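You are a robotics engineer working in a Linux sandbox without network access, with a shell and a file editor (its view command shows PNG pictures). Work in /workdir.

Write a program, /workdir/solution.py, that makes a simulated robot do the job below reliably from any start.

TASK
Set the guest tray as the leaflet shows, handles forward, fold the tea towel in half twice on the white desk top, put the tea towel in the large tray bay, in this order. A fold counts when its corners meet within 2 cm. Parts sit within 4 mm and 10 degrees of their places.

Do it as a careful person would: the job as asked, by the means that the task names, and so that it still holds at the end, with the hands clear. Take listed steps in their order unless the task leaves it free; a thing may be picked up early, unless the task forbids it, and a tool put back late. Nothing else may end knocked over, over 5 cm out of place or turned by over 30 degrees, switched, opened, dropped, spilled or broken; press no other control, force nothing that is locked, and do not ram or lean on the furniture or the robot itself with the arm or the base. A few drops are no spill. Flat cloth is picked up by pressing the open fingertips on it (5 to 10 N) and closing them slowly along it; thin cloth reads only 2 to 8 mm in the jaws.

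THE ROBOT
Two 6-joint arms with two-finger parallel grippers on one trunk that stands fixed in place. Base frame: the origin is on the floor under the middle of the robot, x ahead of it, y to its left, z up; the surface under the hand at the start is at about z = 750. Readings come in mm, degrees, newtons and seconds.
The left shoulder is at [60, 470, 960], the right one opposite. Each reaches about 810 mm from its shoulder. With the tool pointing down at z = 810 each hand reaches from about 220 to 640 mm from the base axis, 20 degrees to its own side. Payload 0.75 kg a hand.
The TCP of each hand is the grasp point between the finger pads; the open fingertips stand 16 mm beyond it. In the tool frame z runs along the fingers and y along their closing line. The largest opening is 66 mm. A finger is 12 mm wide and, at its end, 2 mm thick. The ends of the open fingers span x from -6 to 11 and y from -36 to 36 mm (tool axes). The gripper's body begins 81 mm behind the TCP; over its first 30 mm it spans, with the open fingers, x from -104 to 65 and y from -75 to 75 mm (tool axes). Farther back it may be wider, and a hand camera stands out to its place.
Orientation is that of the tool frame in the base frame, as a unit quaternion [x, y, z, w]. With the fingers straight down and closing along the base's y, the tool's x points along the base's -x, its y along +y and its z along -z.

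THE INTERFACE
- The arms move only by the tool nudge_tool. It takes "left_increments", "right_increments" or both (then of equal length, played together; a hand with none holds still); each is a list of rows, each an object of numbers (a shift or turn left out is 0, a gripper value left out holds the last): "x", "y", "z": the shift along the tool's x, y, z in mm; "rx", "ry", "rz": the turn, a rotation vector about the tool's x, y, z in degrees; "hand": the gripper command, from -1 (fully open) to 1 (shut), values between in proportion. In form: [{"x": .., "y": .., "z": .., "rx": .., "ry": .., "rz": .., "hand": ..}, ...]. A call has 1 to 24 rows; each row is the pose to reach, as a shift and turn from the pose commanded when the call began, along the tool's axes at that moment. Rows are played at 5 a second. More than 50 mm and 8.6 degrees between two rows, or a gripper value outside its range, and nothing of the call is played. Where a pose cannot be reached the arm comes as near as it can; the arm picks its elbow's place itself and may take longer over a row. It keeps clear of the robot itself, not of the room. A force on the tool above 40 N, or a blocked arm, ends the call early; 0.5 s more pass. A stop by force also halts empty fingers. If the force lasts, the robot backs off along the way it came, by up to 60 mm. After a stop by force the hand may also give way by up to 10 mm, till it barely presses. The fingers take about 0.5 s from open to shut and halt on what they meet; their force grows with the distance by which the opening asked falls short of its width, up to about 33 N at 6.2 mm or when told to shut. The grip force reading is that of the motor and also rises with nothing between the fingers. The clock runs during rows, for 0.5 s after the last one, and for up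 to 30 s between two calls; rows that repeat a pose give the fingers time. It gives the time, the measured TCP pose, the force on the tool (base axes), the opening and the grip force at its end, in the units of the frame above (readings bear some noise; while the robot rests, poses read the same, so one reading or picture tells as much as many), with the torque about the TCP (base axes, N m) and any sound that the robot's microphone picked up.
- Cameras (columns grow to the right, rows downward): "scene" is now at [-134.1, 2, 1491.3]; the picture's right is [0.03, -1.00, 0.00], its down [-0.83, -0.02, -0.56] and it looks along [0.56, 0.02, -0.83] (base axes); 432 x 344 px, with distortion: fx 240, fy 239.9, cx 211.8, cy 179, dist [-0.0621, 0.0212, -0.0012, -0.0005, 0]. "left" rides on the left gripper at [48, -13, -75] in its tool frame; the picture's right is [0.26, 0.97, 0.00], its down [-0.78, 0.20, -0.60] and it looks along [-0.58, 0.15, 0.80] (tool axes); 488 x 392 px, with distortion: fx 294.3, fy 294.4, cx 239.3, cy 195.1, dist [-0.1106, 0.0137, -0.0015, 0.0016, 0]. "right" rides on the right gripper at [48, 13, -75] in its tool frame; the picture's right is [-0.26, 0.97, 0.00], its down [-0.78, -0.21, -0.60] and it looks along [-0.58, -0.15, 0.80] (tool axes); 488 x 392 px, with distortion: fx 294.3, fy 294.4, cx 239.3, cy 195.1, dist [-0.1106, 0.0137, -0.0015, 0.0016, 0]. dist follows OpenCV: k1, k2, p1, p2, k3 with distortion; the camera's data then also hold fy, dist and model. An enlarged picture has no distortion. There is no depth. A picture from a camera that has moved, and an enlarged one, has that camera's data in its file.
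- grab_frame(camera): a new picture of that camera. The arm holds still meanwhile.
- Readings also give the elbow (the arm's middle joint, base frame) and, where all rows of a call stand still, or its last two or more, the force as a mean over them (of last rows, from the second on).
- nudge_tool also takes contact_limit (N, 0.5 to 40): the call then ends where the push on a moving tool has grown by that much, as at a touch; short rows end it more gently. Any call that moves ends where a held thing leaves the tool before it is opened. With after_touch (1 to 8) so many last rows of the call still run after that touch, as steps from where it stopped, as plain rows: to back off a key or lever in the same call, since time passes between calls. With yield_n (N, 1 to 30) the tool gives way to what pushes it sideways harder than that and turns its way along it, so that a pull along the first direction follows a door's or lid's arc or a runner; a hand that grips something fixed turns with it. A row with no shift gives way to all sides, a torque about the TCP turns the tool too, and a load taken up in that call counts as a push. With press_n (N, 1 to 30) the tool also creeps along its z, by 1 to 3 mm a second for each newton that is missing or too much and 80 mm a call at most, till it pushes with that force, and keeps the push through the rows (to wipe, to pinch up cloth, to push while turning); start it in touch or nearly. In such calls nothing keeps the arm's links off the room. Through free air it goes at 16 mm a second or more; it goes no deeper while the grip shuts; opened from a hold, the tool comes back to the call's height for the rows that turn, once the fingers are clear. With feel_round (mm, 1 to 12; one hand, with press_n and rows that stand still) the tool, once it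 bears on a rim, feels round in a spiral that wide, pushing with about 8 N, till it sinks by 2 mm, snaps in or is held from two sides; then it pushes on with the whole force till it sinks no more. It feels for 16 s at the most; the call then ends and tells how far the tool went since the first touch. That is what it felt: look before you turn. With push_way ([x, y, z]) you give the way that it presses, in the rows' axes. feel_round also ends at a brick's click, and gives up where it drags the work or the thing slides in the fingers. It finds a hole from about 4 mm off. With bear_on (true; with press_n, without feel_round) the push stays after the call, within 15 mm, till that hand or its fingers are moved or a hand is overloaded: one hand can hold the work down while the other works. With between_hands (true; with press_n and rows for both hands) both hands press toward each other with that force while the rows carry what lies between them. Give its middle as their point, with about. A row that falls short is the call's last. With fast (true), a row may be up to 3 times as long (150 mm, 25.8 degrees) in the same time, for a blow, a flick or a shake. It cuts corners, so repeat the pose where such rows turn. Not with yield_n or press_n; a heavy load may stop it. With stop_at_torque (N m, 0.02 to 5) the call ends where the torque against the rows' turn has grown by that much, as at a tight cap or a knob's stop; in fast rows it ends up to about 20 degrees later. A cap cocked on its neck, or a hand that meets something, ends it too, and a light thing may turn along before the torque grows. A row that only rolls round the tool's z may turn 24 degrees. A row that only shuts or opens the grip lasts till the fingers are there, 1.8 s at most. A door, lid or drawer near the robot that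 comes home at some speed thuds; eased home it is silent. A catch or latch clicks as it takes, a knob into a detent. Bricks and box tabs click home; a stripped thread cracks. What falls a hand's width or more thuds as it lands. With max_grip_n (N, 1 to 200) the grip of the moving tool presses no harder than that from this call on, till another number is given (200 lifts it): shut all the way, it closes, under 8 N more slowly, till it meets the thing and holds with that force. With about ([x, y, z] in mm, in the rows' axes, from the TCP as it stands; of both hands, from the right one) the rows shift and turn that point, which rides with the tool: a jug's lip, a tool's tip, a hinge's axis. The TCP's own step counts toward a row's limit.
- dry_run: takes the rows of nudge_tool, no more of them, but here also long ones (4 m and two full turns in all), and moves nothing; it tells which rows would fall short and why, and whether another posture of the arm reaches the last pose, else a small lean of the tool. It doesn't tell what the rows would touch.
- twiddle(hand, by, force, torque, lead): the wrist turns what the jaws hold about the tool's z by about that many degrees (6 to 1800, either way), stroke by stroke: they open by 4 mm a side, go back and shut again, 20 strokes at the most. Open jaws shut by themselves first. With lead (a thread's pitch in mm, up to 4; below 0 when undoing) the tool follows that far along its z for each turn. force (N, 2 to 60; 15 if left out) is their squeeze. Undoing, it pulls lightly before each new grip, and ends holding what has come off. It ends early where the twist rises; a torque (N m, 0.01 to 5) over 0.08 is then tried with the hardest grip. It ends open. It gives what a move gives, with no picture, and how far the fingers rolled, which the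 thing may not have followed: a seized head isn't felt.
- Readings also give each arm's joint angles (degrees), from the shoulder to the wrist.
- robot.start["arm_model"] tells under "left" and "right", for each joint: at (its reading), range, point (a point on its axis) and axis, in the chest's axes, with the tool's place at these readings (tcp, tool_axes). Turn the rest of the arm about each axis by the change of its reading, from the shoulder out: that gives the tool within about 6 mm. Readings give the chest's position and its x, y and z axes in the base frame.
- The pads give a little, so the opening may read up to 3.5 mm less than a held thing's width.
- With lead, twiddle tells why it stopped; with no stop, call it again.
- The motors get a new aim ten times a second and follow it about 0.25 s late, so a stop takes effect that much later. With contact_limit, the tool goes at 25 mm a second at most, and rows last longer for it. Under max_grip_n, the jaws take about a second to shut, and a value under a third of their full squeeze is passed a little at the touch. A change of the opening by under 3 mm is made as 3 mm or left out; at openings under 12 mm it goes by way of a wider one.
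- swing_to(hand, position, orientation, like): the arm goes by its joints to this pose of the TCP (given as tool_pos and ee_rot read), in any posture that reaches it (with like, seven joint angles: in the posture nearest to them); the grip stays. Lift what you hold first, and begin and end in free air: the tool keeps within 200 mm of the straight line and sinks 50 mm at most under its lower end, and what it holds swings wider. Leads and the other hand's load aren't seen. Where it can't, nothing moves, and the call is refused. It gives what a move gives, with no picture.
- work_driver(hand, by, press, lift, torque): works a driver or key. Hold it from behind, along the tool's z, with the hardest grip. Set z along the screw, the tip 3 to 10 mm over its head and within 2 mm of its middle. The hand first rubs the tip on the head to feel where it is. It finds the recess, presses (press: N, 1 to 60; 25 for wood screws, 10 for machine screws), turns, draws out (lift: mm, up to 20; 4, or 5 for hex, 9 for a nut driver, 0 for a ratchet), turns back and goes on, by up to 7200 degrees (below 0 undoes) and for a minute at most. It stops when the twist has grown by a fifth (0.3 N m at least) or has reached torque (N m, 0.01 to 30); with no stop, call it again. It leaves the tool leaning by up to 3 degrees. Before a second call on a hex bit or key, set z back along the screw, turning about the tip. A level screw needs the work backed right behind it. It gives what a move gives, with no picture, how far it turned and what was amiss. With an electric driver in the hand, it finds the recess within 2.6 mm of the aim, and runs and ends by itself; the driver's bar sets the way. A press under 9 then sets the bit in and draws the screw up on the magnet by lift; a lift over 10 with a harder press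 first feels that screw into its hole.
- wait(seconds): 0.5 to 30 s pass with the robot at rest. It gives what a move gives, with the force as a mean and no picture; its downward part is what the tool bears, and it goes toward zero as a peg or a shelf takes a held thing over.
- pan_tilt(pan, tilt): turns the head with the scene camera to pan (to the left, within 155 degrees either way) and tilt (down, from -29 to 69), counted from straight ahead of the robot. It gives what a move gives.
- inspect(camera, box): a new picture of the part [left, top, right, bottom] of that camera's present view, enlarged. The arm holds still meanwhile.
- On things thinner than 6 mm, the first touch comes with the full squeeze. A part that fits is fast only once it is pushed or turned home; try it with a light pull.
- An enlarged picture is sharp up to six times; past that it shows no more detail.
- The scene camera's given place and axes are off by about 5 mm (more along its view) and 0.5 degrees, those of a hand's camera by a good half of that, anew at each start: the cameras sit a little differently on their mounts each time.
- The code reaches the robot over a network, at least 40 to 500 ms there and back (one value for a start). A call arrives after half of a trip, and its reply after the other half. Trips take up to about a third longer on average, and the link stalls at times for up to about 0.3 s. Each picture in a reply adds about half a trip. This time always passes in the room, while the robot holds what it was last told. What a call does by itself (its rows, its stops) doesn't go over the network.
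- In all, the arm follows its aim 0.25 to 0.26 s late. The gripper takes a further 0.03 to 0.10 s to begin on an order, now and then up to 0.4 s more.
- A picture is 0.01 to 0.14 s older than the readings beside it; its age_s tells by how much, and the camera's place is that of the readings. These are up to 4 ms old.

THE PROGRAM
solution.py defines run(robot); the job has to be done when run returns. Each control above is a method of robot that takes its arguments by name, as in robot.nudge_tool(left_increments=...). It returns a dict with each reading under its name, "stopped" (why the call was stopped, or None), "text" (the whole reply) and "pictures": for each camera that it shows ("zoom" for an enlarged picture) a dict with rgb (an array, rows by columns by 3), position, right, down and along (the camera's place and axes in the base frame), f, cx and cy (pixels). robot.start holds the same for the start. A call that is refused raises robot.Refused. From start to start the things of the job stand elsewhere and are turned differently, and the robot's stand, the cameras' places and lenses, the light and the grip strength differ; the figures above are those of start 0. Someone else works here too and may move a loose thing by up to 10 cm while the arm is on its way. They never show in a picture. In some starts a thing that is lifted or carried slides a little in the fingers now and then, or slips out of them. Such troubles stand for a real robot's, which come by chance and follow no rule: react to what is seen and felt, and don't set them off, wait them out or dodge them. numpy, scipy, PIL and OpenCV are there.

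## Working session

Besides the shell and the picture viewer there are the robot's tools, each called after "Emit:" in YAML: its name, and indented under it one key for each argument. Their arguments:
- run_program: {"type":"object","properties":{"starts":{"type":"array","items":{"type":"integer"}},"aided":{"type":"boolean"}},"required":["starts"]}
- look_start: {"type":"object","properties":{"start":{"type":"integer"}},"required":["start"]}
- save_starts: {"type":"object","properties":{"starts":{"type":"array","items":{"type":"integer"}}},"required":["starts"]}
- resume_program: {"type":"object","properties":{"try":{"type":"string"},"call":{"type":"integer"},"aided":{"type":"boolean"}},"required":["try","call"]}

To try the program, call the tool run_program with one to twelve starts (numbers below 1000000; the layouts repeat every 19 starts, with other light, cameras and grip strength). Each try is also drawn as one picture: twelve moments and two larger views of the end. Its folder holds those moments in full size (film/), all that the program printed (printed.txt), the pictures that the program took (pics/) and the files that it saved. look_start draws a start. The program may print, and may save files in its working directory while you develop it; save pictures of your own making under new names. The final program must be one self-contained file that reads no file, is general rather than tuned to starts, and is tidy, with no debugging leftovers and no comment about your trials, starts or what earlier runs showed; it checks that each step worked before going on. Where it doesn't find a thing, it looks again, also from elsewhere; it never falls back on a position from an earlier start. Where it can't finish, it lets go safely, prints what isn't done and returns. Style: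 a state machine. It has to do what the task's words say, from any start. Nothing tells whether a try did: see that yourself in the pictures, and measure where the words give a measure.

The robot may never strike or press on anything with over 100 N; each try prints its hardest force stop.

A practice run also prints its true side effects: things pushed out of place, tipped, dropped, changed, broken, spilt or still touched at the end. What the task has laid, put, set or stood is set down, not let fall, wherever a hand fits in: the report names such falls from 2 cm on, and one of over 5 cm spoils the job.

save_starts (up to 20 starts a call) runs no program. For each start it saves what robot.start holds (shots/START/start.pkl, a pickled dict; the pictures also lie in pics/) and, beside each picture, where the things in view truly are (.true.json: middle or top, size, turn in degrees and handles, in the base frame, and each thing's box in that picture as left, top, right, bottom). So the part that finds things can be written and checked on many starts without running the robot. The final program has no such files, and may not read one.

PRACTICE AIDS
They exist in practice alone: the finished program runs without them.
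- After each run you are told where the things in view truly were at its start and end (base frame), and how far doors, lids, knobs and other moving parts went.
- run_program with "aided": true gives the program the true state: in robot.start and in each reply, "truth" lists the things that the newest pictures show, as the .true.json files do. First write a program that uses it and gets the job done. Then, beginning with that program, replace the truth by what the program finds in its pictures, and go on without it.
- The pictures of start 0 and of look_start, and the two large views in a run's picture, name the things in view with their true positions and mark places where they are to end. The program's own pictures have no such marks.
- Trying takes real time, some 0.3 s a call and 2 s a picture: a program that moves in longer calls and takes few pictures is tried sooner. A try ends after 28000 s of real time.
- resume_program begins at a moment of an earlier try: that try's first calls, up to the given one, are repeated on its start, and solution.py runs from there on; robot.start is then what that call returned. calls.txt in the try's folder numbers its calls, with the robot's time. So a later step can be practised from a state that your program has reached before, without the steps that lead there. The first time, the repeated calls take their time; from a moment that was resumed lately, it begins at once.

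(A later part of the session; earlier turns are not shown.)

View /workdir/v/m0.png

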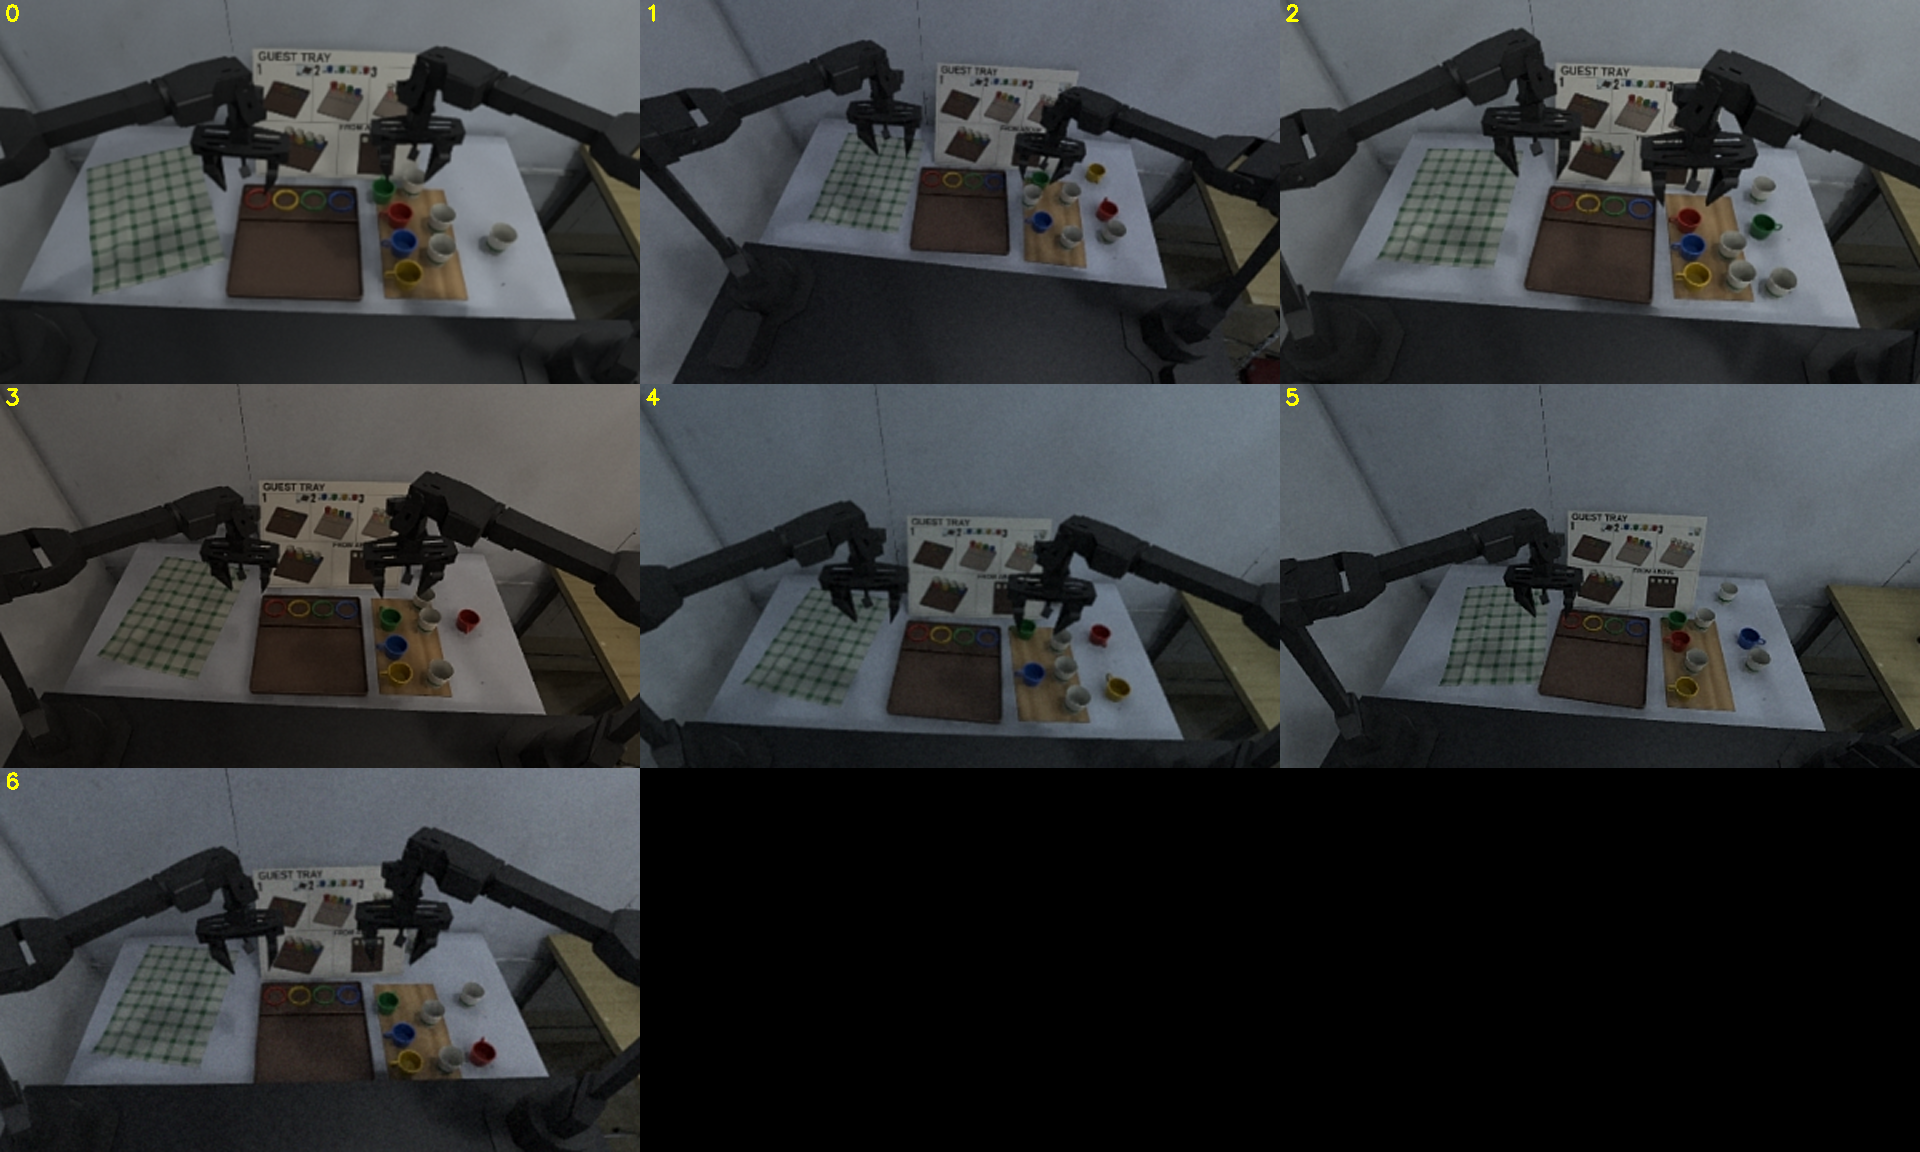

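View /workdir/v/m1.png

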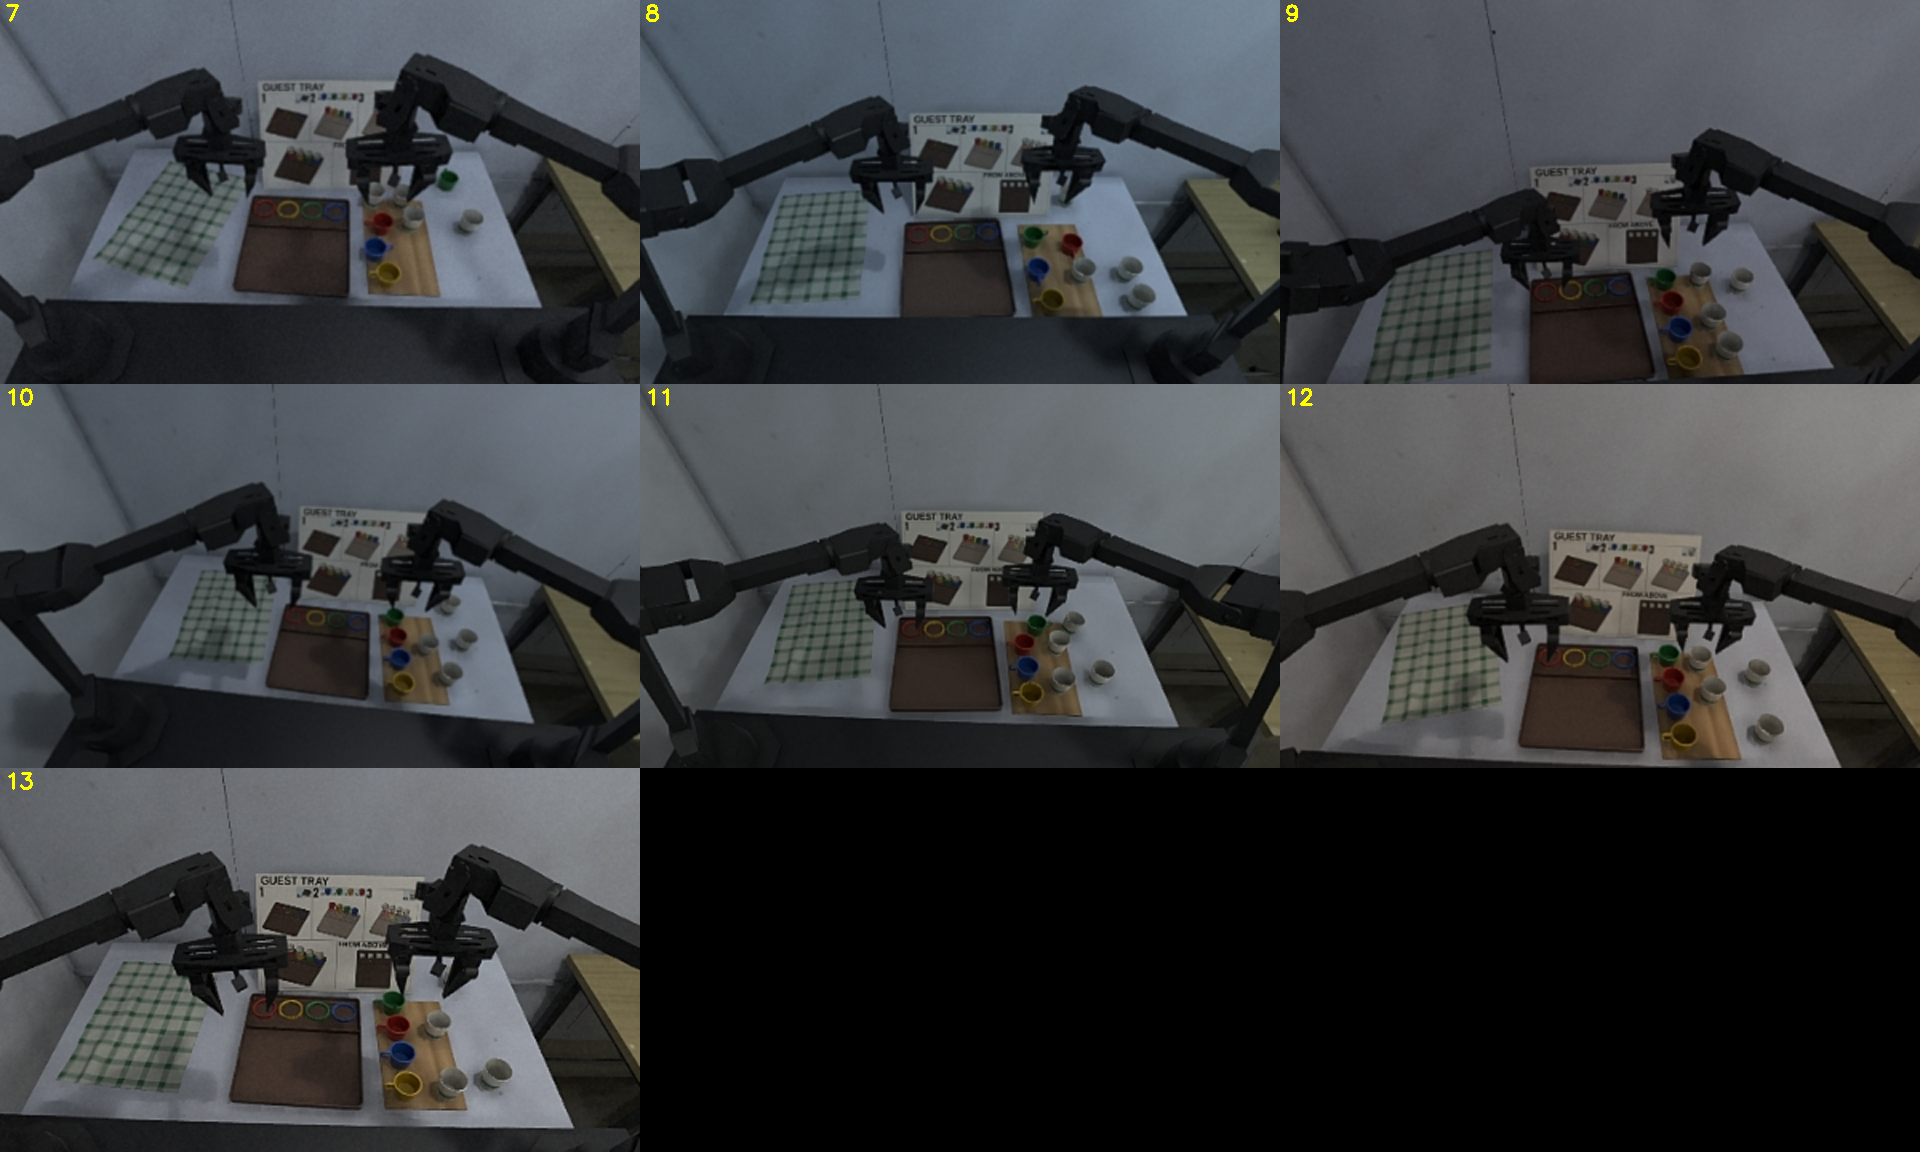

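```bash
cd /workdir; cat > solution.py <<'E'
import numpy as np, cv2, time
from scipy.spatial.transform import Rotation as Rot
def show(r):
    print(r['text']); print('keys',[k for k in r if k not in ('text',)]); print('--')
def run(robot):
    s=robot.start
    print([a for a in dir(robot) if not a.startswith('_')])
    rows=lambda d:[{'y':d*(i+1)/10,'z':-30*(i+1)/10} for i in range(10)]
    r=robot.nudge_tool(left_increments=rows(380),right_increments=rows(-380)); show(r); print(r['pictures'].keys())
    r=robot.grab_frame(camera='scene'); show(r)
    for box in ([170,45,290,140],[175,48,247,105],[215,48,287,105],[175,85,247,142],[215,85,287,142],[160,120,250,192],[170,125,242,182],[245,115,350,210],[250,140,322,197],[60,95,175,215]):
        r=robot.inspect(camera='scene',box=box)
        z=r['pictures']['zoom']; print({k:(v.shape if k=='rgb' else v) for k,v in z.items()}, r.get('clock'))
    show(r)
    r=robot.dry_run(right_increments=[{'z':200},{'z':200,'x':-300},{'z':200,'x':-500}]); show(r)
E
```

```text
(no output)
```

Emit:
run_program:
  starts: [0]
  aided: true

```text
start 0: the program ran to its end; ended at 10 s after 13 calls; force stops 0; side effects: none; picture: runs/002_start0/film.png
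truly, at the start (base frame, mm): guest tray middle [401.0, 32.0, 760.0], turned -90.0 degrees; red cup holder middle [458.0, -195.0, 776.0], turned -180.0 degrees; small white cup middle [353.0, -282.0, 786.0], turned -87.0 degrees; yellow cup holder middle [294.0, -195.0, 776.0], turned -180.0 degrees; small white cup middle [441.0, -297.0, 786.0], turned -117.0 degrees; green cup holder middle [547.0, -173.0, 776.0], turned 88.0 degrees; small white cup middle [395.0, -429.0, 780.0], turned -55.0 degrees; blue cup holder middle [376.0, -195.0, 776.0], turned -180.0 degrees; small white cup middle [555.0, -249.0, 786.0], turned -85.0 degrees; tea towel middle [478.0, 403.0, 751.0], its own corners [[232.0, 465.0, 752.0], [337.0, 190.0, 751.0], [725.0, 341.0, 754.0], [615.0, 617.0, 752.0]], 99% lying open; white desk top top [507.0, 35.0, 750.0], turned -90.0 degrees; large tray bay top [346.0, 31.0, 755.0], turned -90.0 degrees; cup board middle [414.0, -250.0, 753.0], turned -90.0 degrees; tray leaflet middle [699.0, -60.0, 883.0], turned -90.0 degrees
truly, at the end (base frame, mm): guest tray middle [401.0, 32.0, 760.0], turned -90.0 degrees; red cup holder middle [458.0, -195.0, 776.0], turned -180.0 degrees; small white cup middle [353.0, -282.0, 786.0], turned -87.0 degrees; yellow cup holder middle [294.0, -195.0, 776.0], turned -180.0 degrees; small white cup middle [441.0, -297.0, 786.0], turned -117.0 degrees; green cup holder middle [547.0, -173.0, 776.0], turned 88.0 degrees; small white cup middle [395.0, -429.0, 780.0], turned -55.0 degrees; blue cup holder middle [376.0, -195.0, 776.0], turned -180.0 degrees; small white cup middle [555.0, -249.0, 786.0], turned -85.0 degrees; tea towel middle [478.0, 403.0, 751.0], its own corners [[232.0, 465.0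, 752.0], [337.0, 190.0, 751.0], [725.0, 341.0, 754.0], [615.0, 617.0, 752.0]], 99% lying open; white desk top top [507.0, 35.0, 750.0], turned -90.0 degrees; large tray bay top [346.0, 31.0, 755.0], turned -90.0 degrees; cup board middle [414.0, -250.0, 753.0], turned -90.0 degrees
b': (343, 432, 3)} None
{'position': array([-134.1,    2. , 1491.3]), 'right': array([ 0.0273, -0.9996,  0.    ]), 'down': array([-0.8294, -0.0227, -0.5582]), 'along': array([ 0.558 ,  0.0152, -0.8297]), 'f': 1385.8, 'cx': -15.4, 'cy': 772.4, 'age_s': 0.045, 'rgb': (343, 432, 3)} None
{'position': array([-134.1,    2. , 1491.3]), 'right': array([ 0.0273, -0.9996,  0.    ]), 'down': array([-0.8294, -0.0227, -0.5582]), 'along': array([ 0.558 ,  0.0152, -0.8297]), 'f': 1423.4, 'cx': 220.5, 'cy': 562.7, 'age_s': 0.036, 'rgb': (343, 432, 3)} None
{'position': array([-134.1,    2. , 1491.3]), 'right': array([ 0.0273, -0.9996,  0.    ]), 'down': array([-0.8294, -0.0227, -0.5582]), 'along': array([ 0.558 ,  0.0152, -0.8297]), 'f': 1412.7, 'cx': -18.1, 'cy': 561.1, 'age_s': 0.048, 'rgb': (343, 432, 3)} None
{'position': array([-134.1,    2. , 1491.3]), 'right': array([ 0.0273, -0.9996,  0.    ]), 'down': array([-0.8294, -0.0227, -0.5582]), 'along': array([ 0.558 ,  0.0152, -0.8297]), 'f': 1137.7, 'cx': 248.5, 'cy': 281.1, 'age_s': 0.029, 'rgb': (343, 432, 3)} None
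{'position': array([-134.1,    2. , 1491.3]), 'right': array([ 0.0273, -0.9996,  0.    ]), 'down': array([-0.8294, -0.0227, -0.5582]), 'along': array([ 0.558 ,  0.0152, -0.8297]), 'f': 1434.3, 'cx': 250.4, 'cy': 324.3, 'age_s': 0.021, 'rgb': (343, 432, 3)} None
{'position': array([-134.1,    2. , 1491.3]), 'right': array([ 0.0273, -0.9996,  0.    ]), 'down': array([-0.8294, -0.0227, -0.5582]), 'along': array([ 0.558 ,  0.0152, -0.8297]), 'f': 848.1, 'cx': -92.7, 'cy': 230.7, 'age_s': 0.036, 'rgb': (343, 432, 3)} None
{'position': array([-134.1,    2. , 1491.3]), 'right': array([ 0.0273, -0.9996,  0.    ]), 'down': array([-0.8294, -0.0227, -0.5582]), 'along': array([ 0.558 ,  0.0152, -0.8297]), 'f': 1410.6, 'cx': -225.1, 'cy': 233.5, 'age_s': 0.051, 'rgb': (343, 432, 3)} None
{'position': array([-134.1,    2. , 1491.3]), 'right': array([ 0.0273, -0.9996,  0.    ]), 'down': array([-0.8294, -0.0227, -0.5582]), 'along': array([ 0.558 ,  0.0152, -0.8297]), 'f': 669.0, 'cx': 484.4, 'cy': 239.9, 'age_s': 0.029, 'rgb': (343, 432, 3)} None
2.79 times; it has an f, cx and cy of its own
keys ['stopped', '2.79 times; it has an f, cx and cy of its own', 'truth', 'pictures']
--
right hand would fall short: row 2, 3 (row 2: joint 2 at its end (1 is at the shoulder); short by 28.0 mm and 0.0 degrees; no clear posture reaches the last pose from here)
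keys ['stopped', 'right hand would fall short', 'truth', 'pictures']
--
```

```bash
cd /workdir; ls -R runs/002_start0 | head -70; head -c 6000 runs/002_start0/printed.txt; cat runs/002_start0/calls.txt
```

```text
runs/002_start0:
calls.txt
film
film.png
pics
printed.txt
solution.py

runs/002_start0/film:
00_0s.png
01_0s.png
02_3s.png
03_3s.png
04_3s.png
05_3s.png
06_8s.png
07_8s.png
08_8s.png
09_8s.png
10_10s.png
11_10s.png

runs/002_start0/pics:
000_left.json
000_left.png
000_right.json
000_right.png
000_scene.json
000_scene.png
002_scene.json
002_scene.png
003_zoom.json
003_zoom.png
004_zoom.json
004_zoom.png
005_zoom.json
005_zoom.png
006_zoom.json
006_zoom.png
007_zoom.json
007_zoom.png
008_zoom.json
008_zoom.png
009_zoom.json
009_zoom.png
010_zoom.json
010_zoom.png
011_zoom.json
011_zoom.png
013_zoom.json
013_zoom.png
['Refused', 'start']
clock: 2.7
left_tool_pos: [335.5, 491.0, 1027.5]
left_ee_rot: [0.001, 1.0, -0.001, -0.01]
left_wrist_force: [1.9, 0.3, 0.0]
left_moment: [-0.05, -0.07, 0.06]
left_opening: 66.0
left_finger_force: 0.1
left_joint angles: [-4.3, -14.4, 0.0, 111.7, 0.0, 83.9, -4.4]
left_elbow: [42.9, 469.0, 1265.2]
right_tool_pos: [382.6, -540.8, 1016.6]
right_ee_rot: [-0.002, 1.0, 0.003, -0.01]
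right_wrist_force: [-2.9, 1.2, -1.6]
right_moment: [-0.01, -0.07, -0.06]
right_opening: 66.0
right_finger_force: 0.1
right_joint angles: [-12.4, -4.1, 0.0, 103.1, 0.1, 82.2, -12.7]
right_elbow: [96.9, -478.0, 1263.1]
left joints allow a turn about the tool's z of: [170.0, -180.0]
right joints allow a turn about the tool's z of: [180.0, -160.0]
chest position: [-0.1, -0.1, 959.9]
chest axes: [[1.0, 0.0, 0.0], [0.0, 1.0, 0.0], [0.0, 0.0, 1.0]]
head pan, tilt: [1.6, 56.1]
keys ['stopped', 'clock', 'left_tool_pos', 'left_ee_rot', 'left_wrist_force', 'left_moment', 'left_opening', 'left_finger_force', 'left_joint angles', 'left_elbow', 'right_tool_pos', 'right_ee_rot', 'right_wrist_force', 'right_moment', 'right_opening', 'right_finger_force', 'right_joint angles', 'right_elbow', "left joints allow a turn about the tool's z of", "right joints allow a turn about the tool's z of", 'chest position', 'chest axes', 'head pan, tilt', 'truth', 'pictures']
--
dict_keys([])
taken
keys ['stopped', 'taken', 'truth', 'pictures']
--
{'position': array([-134.1,    2. , 1491.3]), 'right': array([ 0.0273, -0.9996,  0.    ]), 'down': array([-0.8294, -0.0227, -0.5582]), 'along': array([ 0.558 ,  0.0152, -0.8297]), 'f': 841.4, 'cx': 150.1, 'cy': 479.9, 'age_s': 0.038, 'rgb': (343, 432, 3)} None
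{'position': array([-134.1,    2. , 1491.3]), 'right': array([ 0.0273, -0.9996,  0.    ]), 'down': array([-0.8294, -0.0227, -0.5582]), 'along': array([ 0.558 ,  0.0152, -0.8297]), 'f': 1398.1, 'cx': 220.4, 'cy': 776.2, 'age_s': 0.03, 'rgb': (343, 432, 3)} None
{'position': array([-134.1,    2. , 1491.3]), 'right': array([ 0.0273, -0.9996,  0.    ]), 'down': array([-0.8294, -0.0227, -0.5582]), 'along': array([ 0.558 ,  0.0152, -0.8297]), 'f': 1385.8, 'cx': -15.4, 'cy': 772.4, 'age_s': 0.045, 'rgb': (343, 432, 3)} None
{'position': array([-134.1,    2. , 1491.3]), 'right': array([ 0.0273, -0.9996,  0.    ]), 'down': array([-0.8294, -0.0227, -0.5582]), 'along': array([ 0.558 ,  0.0152, -0.8297]), 'f': 1423.4, 'cx': 220.5, 'cy': 562.7, 'age_s': 0.036, 'rgb': (343, 432, 3)} None
{'position': array([-134.1,    2. , 1491.3]), 'right': array([ 0.0273, -0.9996,  0.    ]), 'down': array([-0.8294, -0.0227, -0.5582]), 'along': array([ 0.558 ,  0.0152, -0.8297]), 'f': 1412.7, 'cx': -18.1, 'cy': 561.1, 'age_s': 0.048, 'rgb': (343, 432, 3)} None
{'position': array([-134.1,    2. , 1491.3]), 'right': array([ 0.0273, -0.9996,  0.    ]), 'down': array([-0.8294, -0.0227, -0.5582]), 'along': array([ 0.558 ,  0.0152, -0.8297]), 'f': 1137.7, 'cx': 248.5, 'cy': 281.1, 'age_s': 0.029, 'rgb': (343, 432, 3)} None
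{'position': array([-134.1,    2. , 1491.3]), 'right': array([ 0.0273, -0.9996,  0.    ]), 'down': array([-0.8294, -0.0227, -0.5582]), 'along': array([ 0.558 ,  0.0152, -0.8297]), 'f': 1434.3, 'cx': 250.4, 'cy': 324.3, 'age_s': 0.021, 'rgb': (343, 432, 3)} None
{'position': array([-134.1,    2. , 1491.3]), 'right': array([ 0.0273, -0.9996,  0.    ]), 'down': array([-0.8294, -0.0227, -0.5582]), 'along': array([ 0.558 ,  0.0152, -0.8297]), 'f': 848.1, 'cx': -92.7, 'cy': 230.7, 'age_s': 0.036, 'rgb': (343, 432, 3)} None
{'position': array([-134.1,    2. , 1491.3]), 'right': array([ 0.0273, -0.9996,  0.    ]), 'down': array([-0.8294, -0.0227, -0.5582]), 'along': array([ 0.558 ,  0.0152, -0.8297]), 'f': 1410.6, 'cx': -225.1, 'cy': 233.5, 'age_s': 0.051, 'rgb': (343, 432, 3)} None
{'position': array([-134.1,    2. , 1491.3]), 'right': array([ 0.0273, -0.9996,  0.    ]), 'down': array([-0.8294, -0.0227, -0.5582]), 'along': array([ 0.558 ,  0.0152, -0.8297]), 'f': 669.0, 'cx': 484.4, 'cy': 239.9, 'age_s': 0.029, 'rgb': (343, 432, 3)} None
2.79 times; it has an f, cx and cy of its own
keys ['stopped', '2.79 times; it has an f, cx and cy of its own', 'truth', 'pictures']
--
right hand would fall short: row 2, 3 (row 2: joint 2 at its end (1 is at the shoulder); short by 28.0 mm and 0.0 degrees; no clear posture reaches the last pose from here)
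keys ['stopped', 'right hand would fall short', 'truth', 'pictures']
--
1 2.7 s nudge_tool
2 3.1 s grab_frame
3 3.7 s inspect
4 4.3 s inspect
5 4.9 s inspect
6 5.5 s inspect
7 6.1 s inspect
8 6.7 s inspect
9 7.2 s inspect
10 7.8 s inspect
11 8.4 s inspect
12 9.0 s inspect
13 9.6 s dry_run
```

```bash
cd /workdir; cat > tile.py <<'E'
import sys,cv2,numpy as np
# usage: tile.py out cols scale gain files...
out,cols,sc,gain=sys.argv[1],int(sys.argv[2]),float(sys.argv[3]),float(sys.argv[4])
ims=[]
for f in sys.argv[5:]:
    im=cv2.imread(f)
    if im is None: print('missing',f); continue
    im=np.clip(im.astype(float)*gain,0,255).astype(np.uint8)
    im=cv2.resize(im,None,fx=sc,fy=sc,interpolation=cv2.INTER_CUBIC if sc>1 else cv2.INTER_AREA)
    cv2.putText(im,f.split('/')[-1][:-4],(3,14),0,0.5,(0,255,255),1)
    ims.append(im)
H=max(i.shape[0] for i in ims);W=max(i.shape[1] for i in ims)
rows=(len(ims)+cols-1)//cols
o=np.zeros((rows*H,cols*W,3),np.uint8)
for k,i in enumerate(ims): o[k//cols*H:k//cols*H+i.shape[0],k%cols*W:k%cols*W+i.shape[1]]=i
cv2.imwrite(out,o)
E
P=runs/002_start0/pics; python3 tile.py v/a.png 2 1.7 1.6 $P/00[4-7]_zoom.png; python3 tile.py v/b.png 2 1.7 1.8 $P/00[89]_zoom.png $P/01[013]_zoom.png $P/003_zoom.png
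```

```text
(no output)
```

View /workdir/v/a.png

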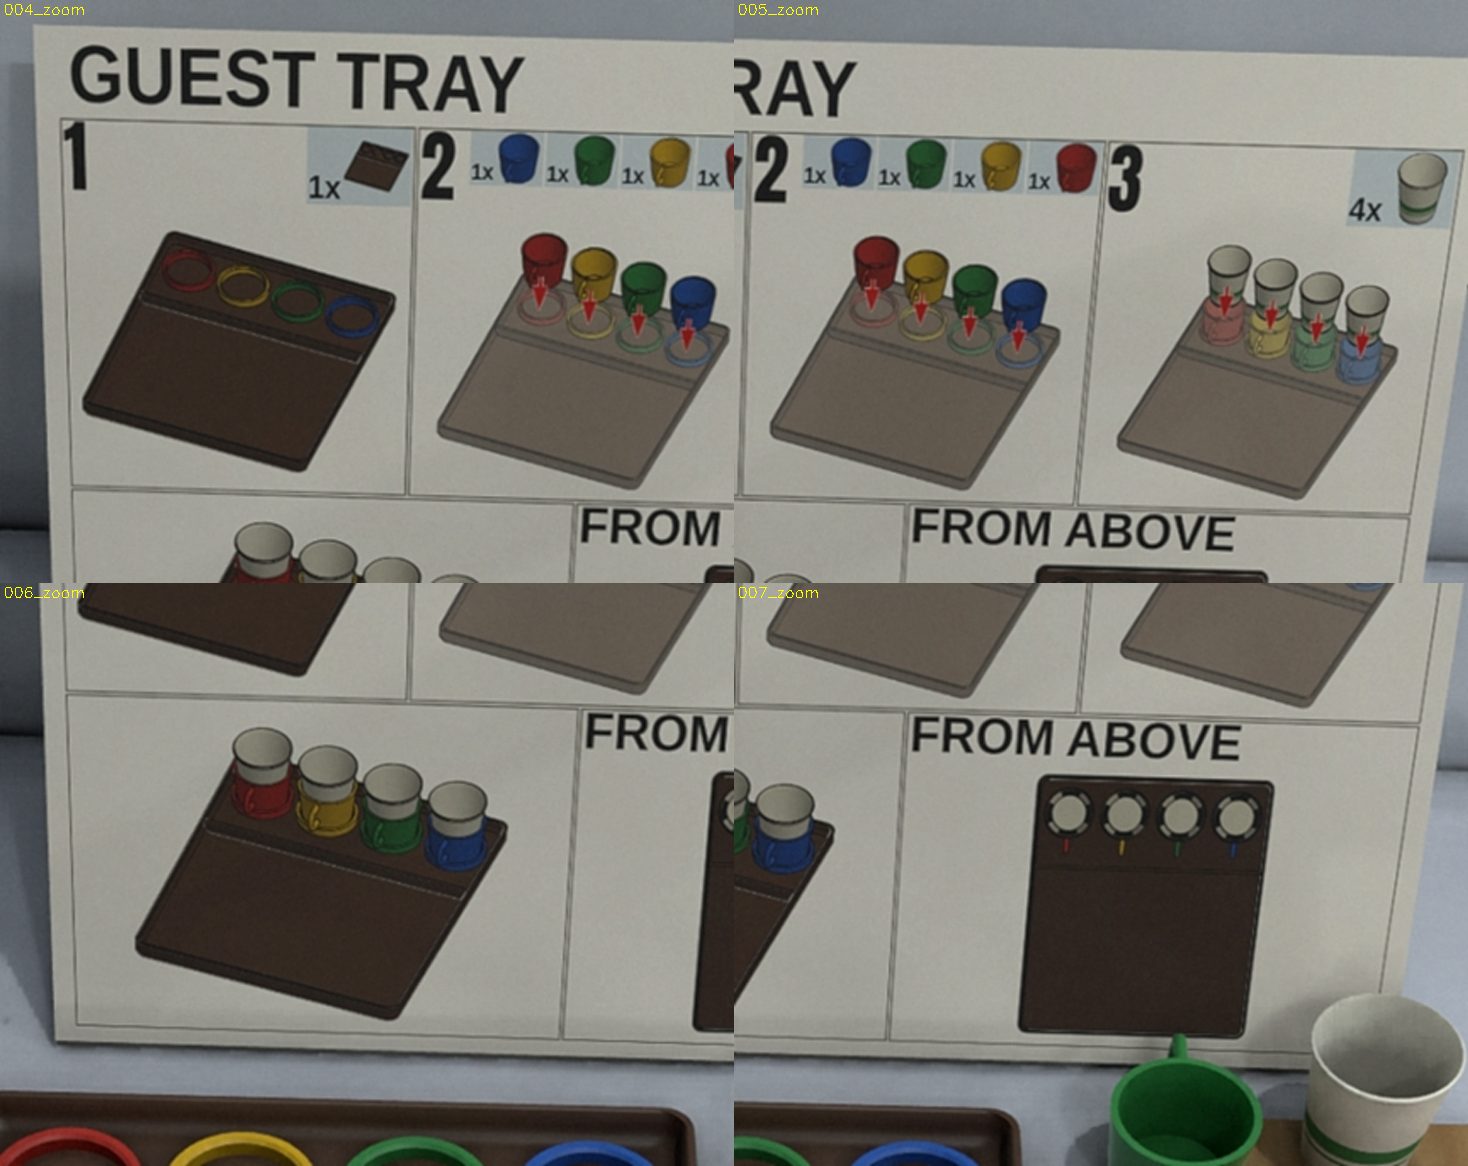

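View /workdir/v/b.png

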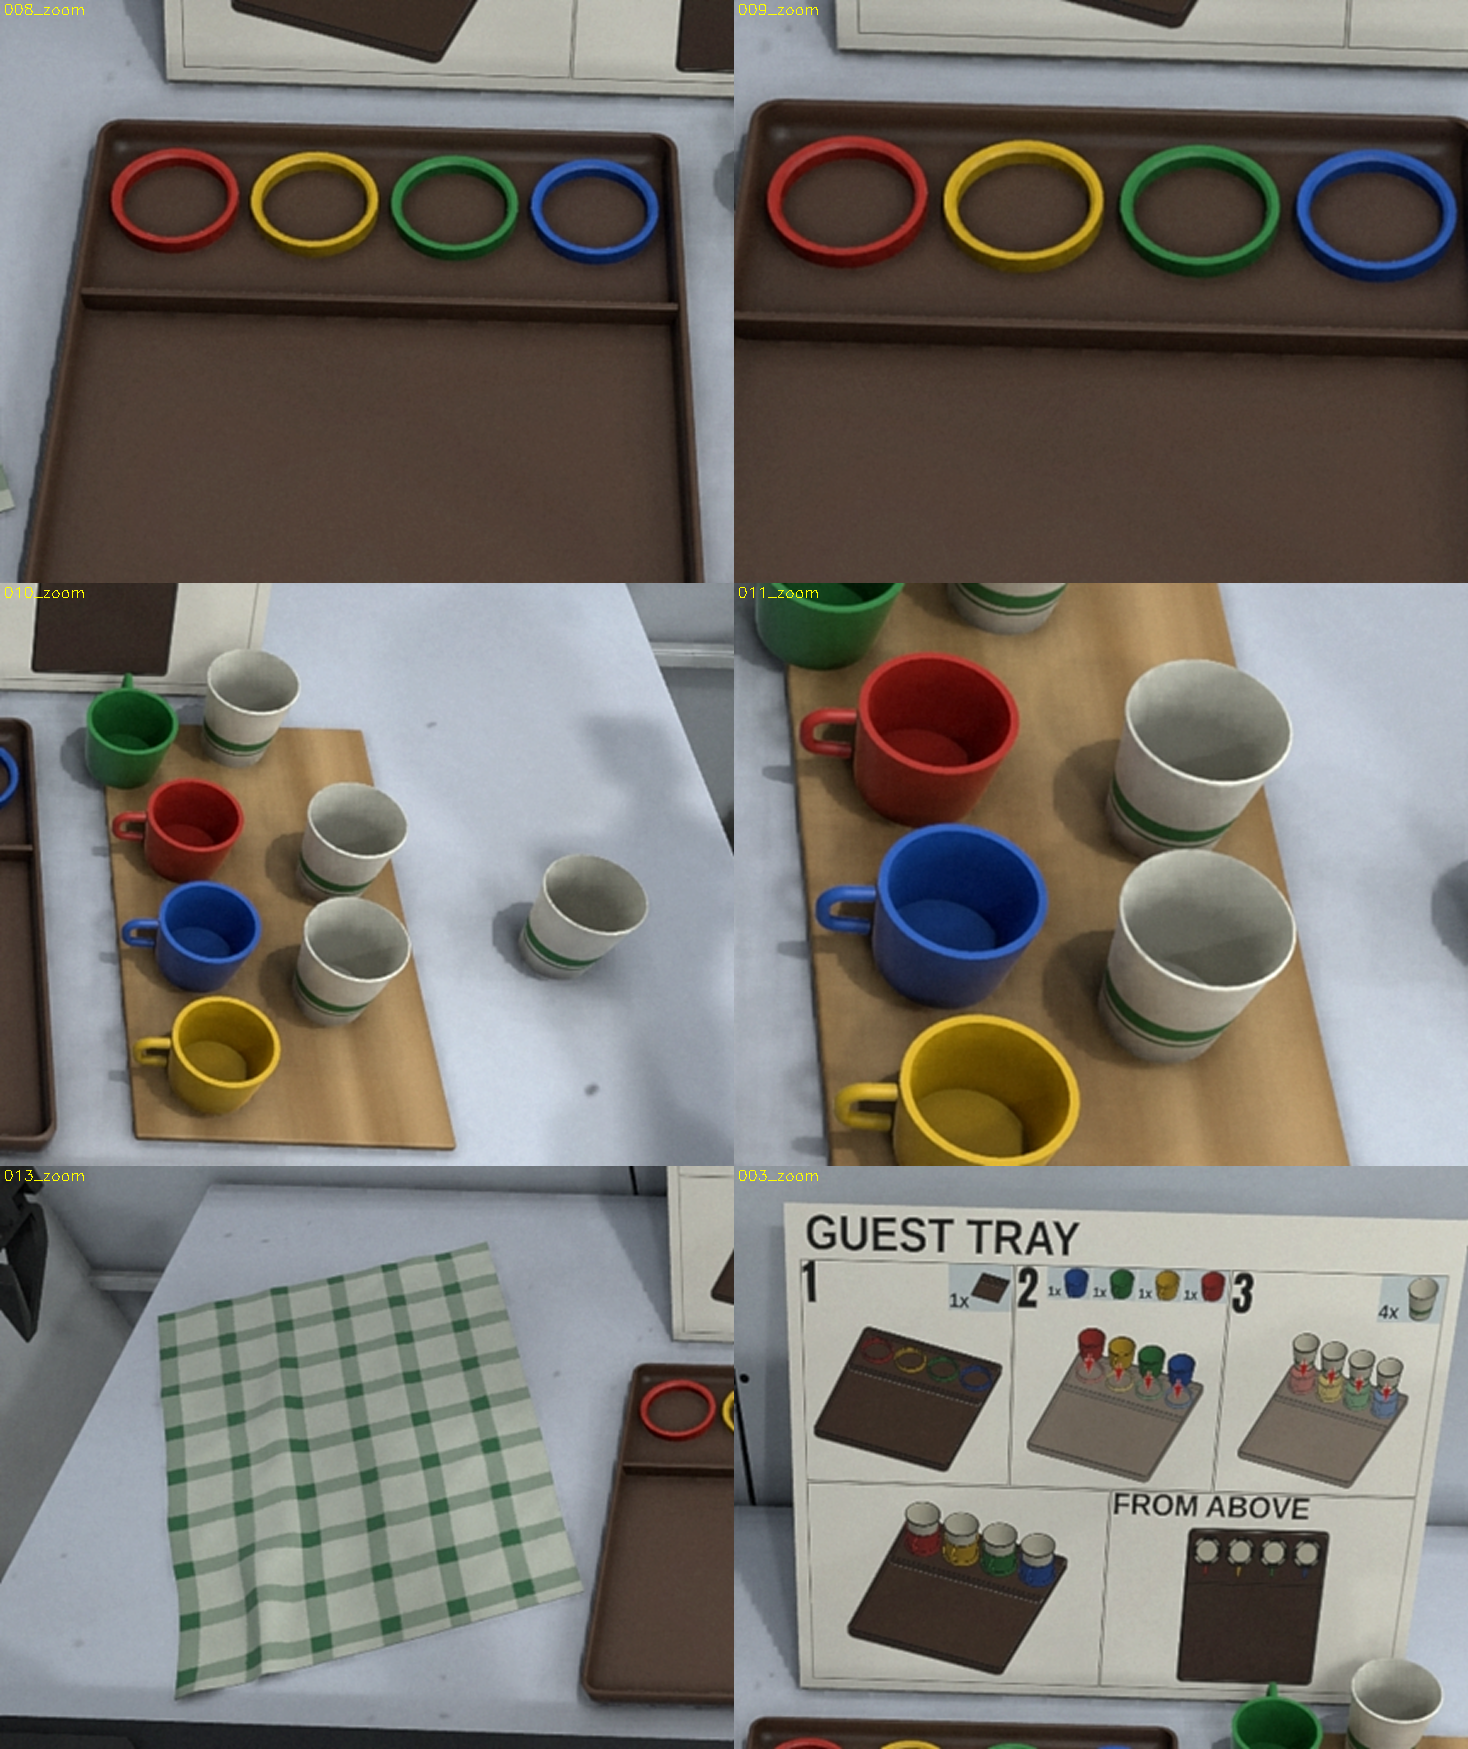

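```bash
cd /workdir; cat > kin.py <<'E'
import numpy as np
from scipy.spatial.transform import Rotation as Rot
def rx(a): c,s=np.cos(a),np.sin(a); return np.array([[1,0,0],[0,c,-s],[0,s,c]])
def ry(a): c,s=np.cos(a),np.sin(a); return np.array([[c,0,s],[0,1,0],[-s,0,c]])
def rz(a): c,s=np.cos(a),np.sin(a); return np.array([[c,-s,0],[s,c,0],[0,0,1]])
def fk(side,q,L=199.7):
    sg=1 if side=='right' else -1
    q=np.radians(q)
    R=rz(sg*q[0])@ry(q[1]); p=np.array([60,-470*sg,960.])+R@[60,0,300]
    e=p.copy()
    R=R@ry(q[3]-np.pi/2); p=p+R@[300,0,0]
    R=R@rx(sg*q[4])@ry(q[5])@rx(sg*q[6]); p=p+R@[L,0,0]
    return p,R@np.array([[0,0,1],[0,1,0],[-1,0,0.]]),e
if __name__=='__main__':
    import pickle
    for s in range(0,19,3):
        d=pickle.load(open(f'shots/{s}/start.pkl','rb'))
        for side in('left','right'):
            m=d['arm_model'][side]
            p,R,e=fk(side,m['at'])
            print(s,side,np.round(p-d[side+'_tool_pos'],1),np.round((Rot.from_quat(d[side+'_ee_rot']).inv()*Rot.from_matrix(R)).as_rotvec(degrees=True),2),np.round(e-d[side+'_elbow'],1))
E
python3 kin.py; python3 tile.py v/a.png 4 1.0 1.6 shots/{1,5,9,13}/pics/000_{left,right}.png
```

```text
0 left [ 0.1 -0.2 -0.1] [-0.01  0.09  0.05] [ 0.1 -0.1 -0.4]
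0 right [0.3 0.2 0. ] [-0.01  0.07 -0.1 ] [ 0.1  0.4 -0.5]
3 left [ 0.3 -0.4 -0. ] [0.05 0.06 0.01] [ 0.8 -0.8 -0.3]
3 right [0.3 0.4 0.1] [0.02 0.02 0.02] [-0.1 -0.  -0.4]
6 left [ 0.  -0.3 -0.1] [ 0.    0.09 -0.01] [ 0.1  0.2 -0.3]
6 right [-0.1  0.4  0.2] [-0.03  0.02  0.01] [0.6 0.6 0.3]
9 left [ 0.2 -0.2 -0.3] [ 0.04  0.03 -0.06] [ 0.8 -0.3 -0.7]
9 right [ 0.2  0.2 -0.2] [0.07 0.04 0.01] [-0.3  0.3  0.5]
12 left [ 0.2 -0.3 -0. ] [ 0.02  0.04 -0.01] [0.1 0.  0.3]
12 right [0.3 0.5 0.1] [ 0.07  0.01 -0.08] [ 0.7 -0.  -0.6]
15 left [-0.  -0.4 -0.2] [ 0.03  0.03 -0.04] [-0.1 -0.3 -0.3]
15 right [-0.1  0.5 -0.1] [-0.09  0.03 -0.08] [ 0.8 -0.2  0.1]
18 left [ 0.  -0.1 -0.2] [-0.01  0.03  0.06] [ 0.2 -0.2  0. ]
18 right [0.5 0.3 0. ] [-0.04  0.07 -0.01] [0.7 0.2 0.1]
```

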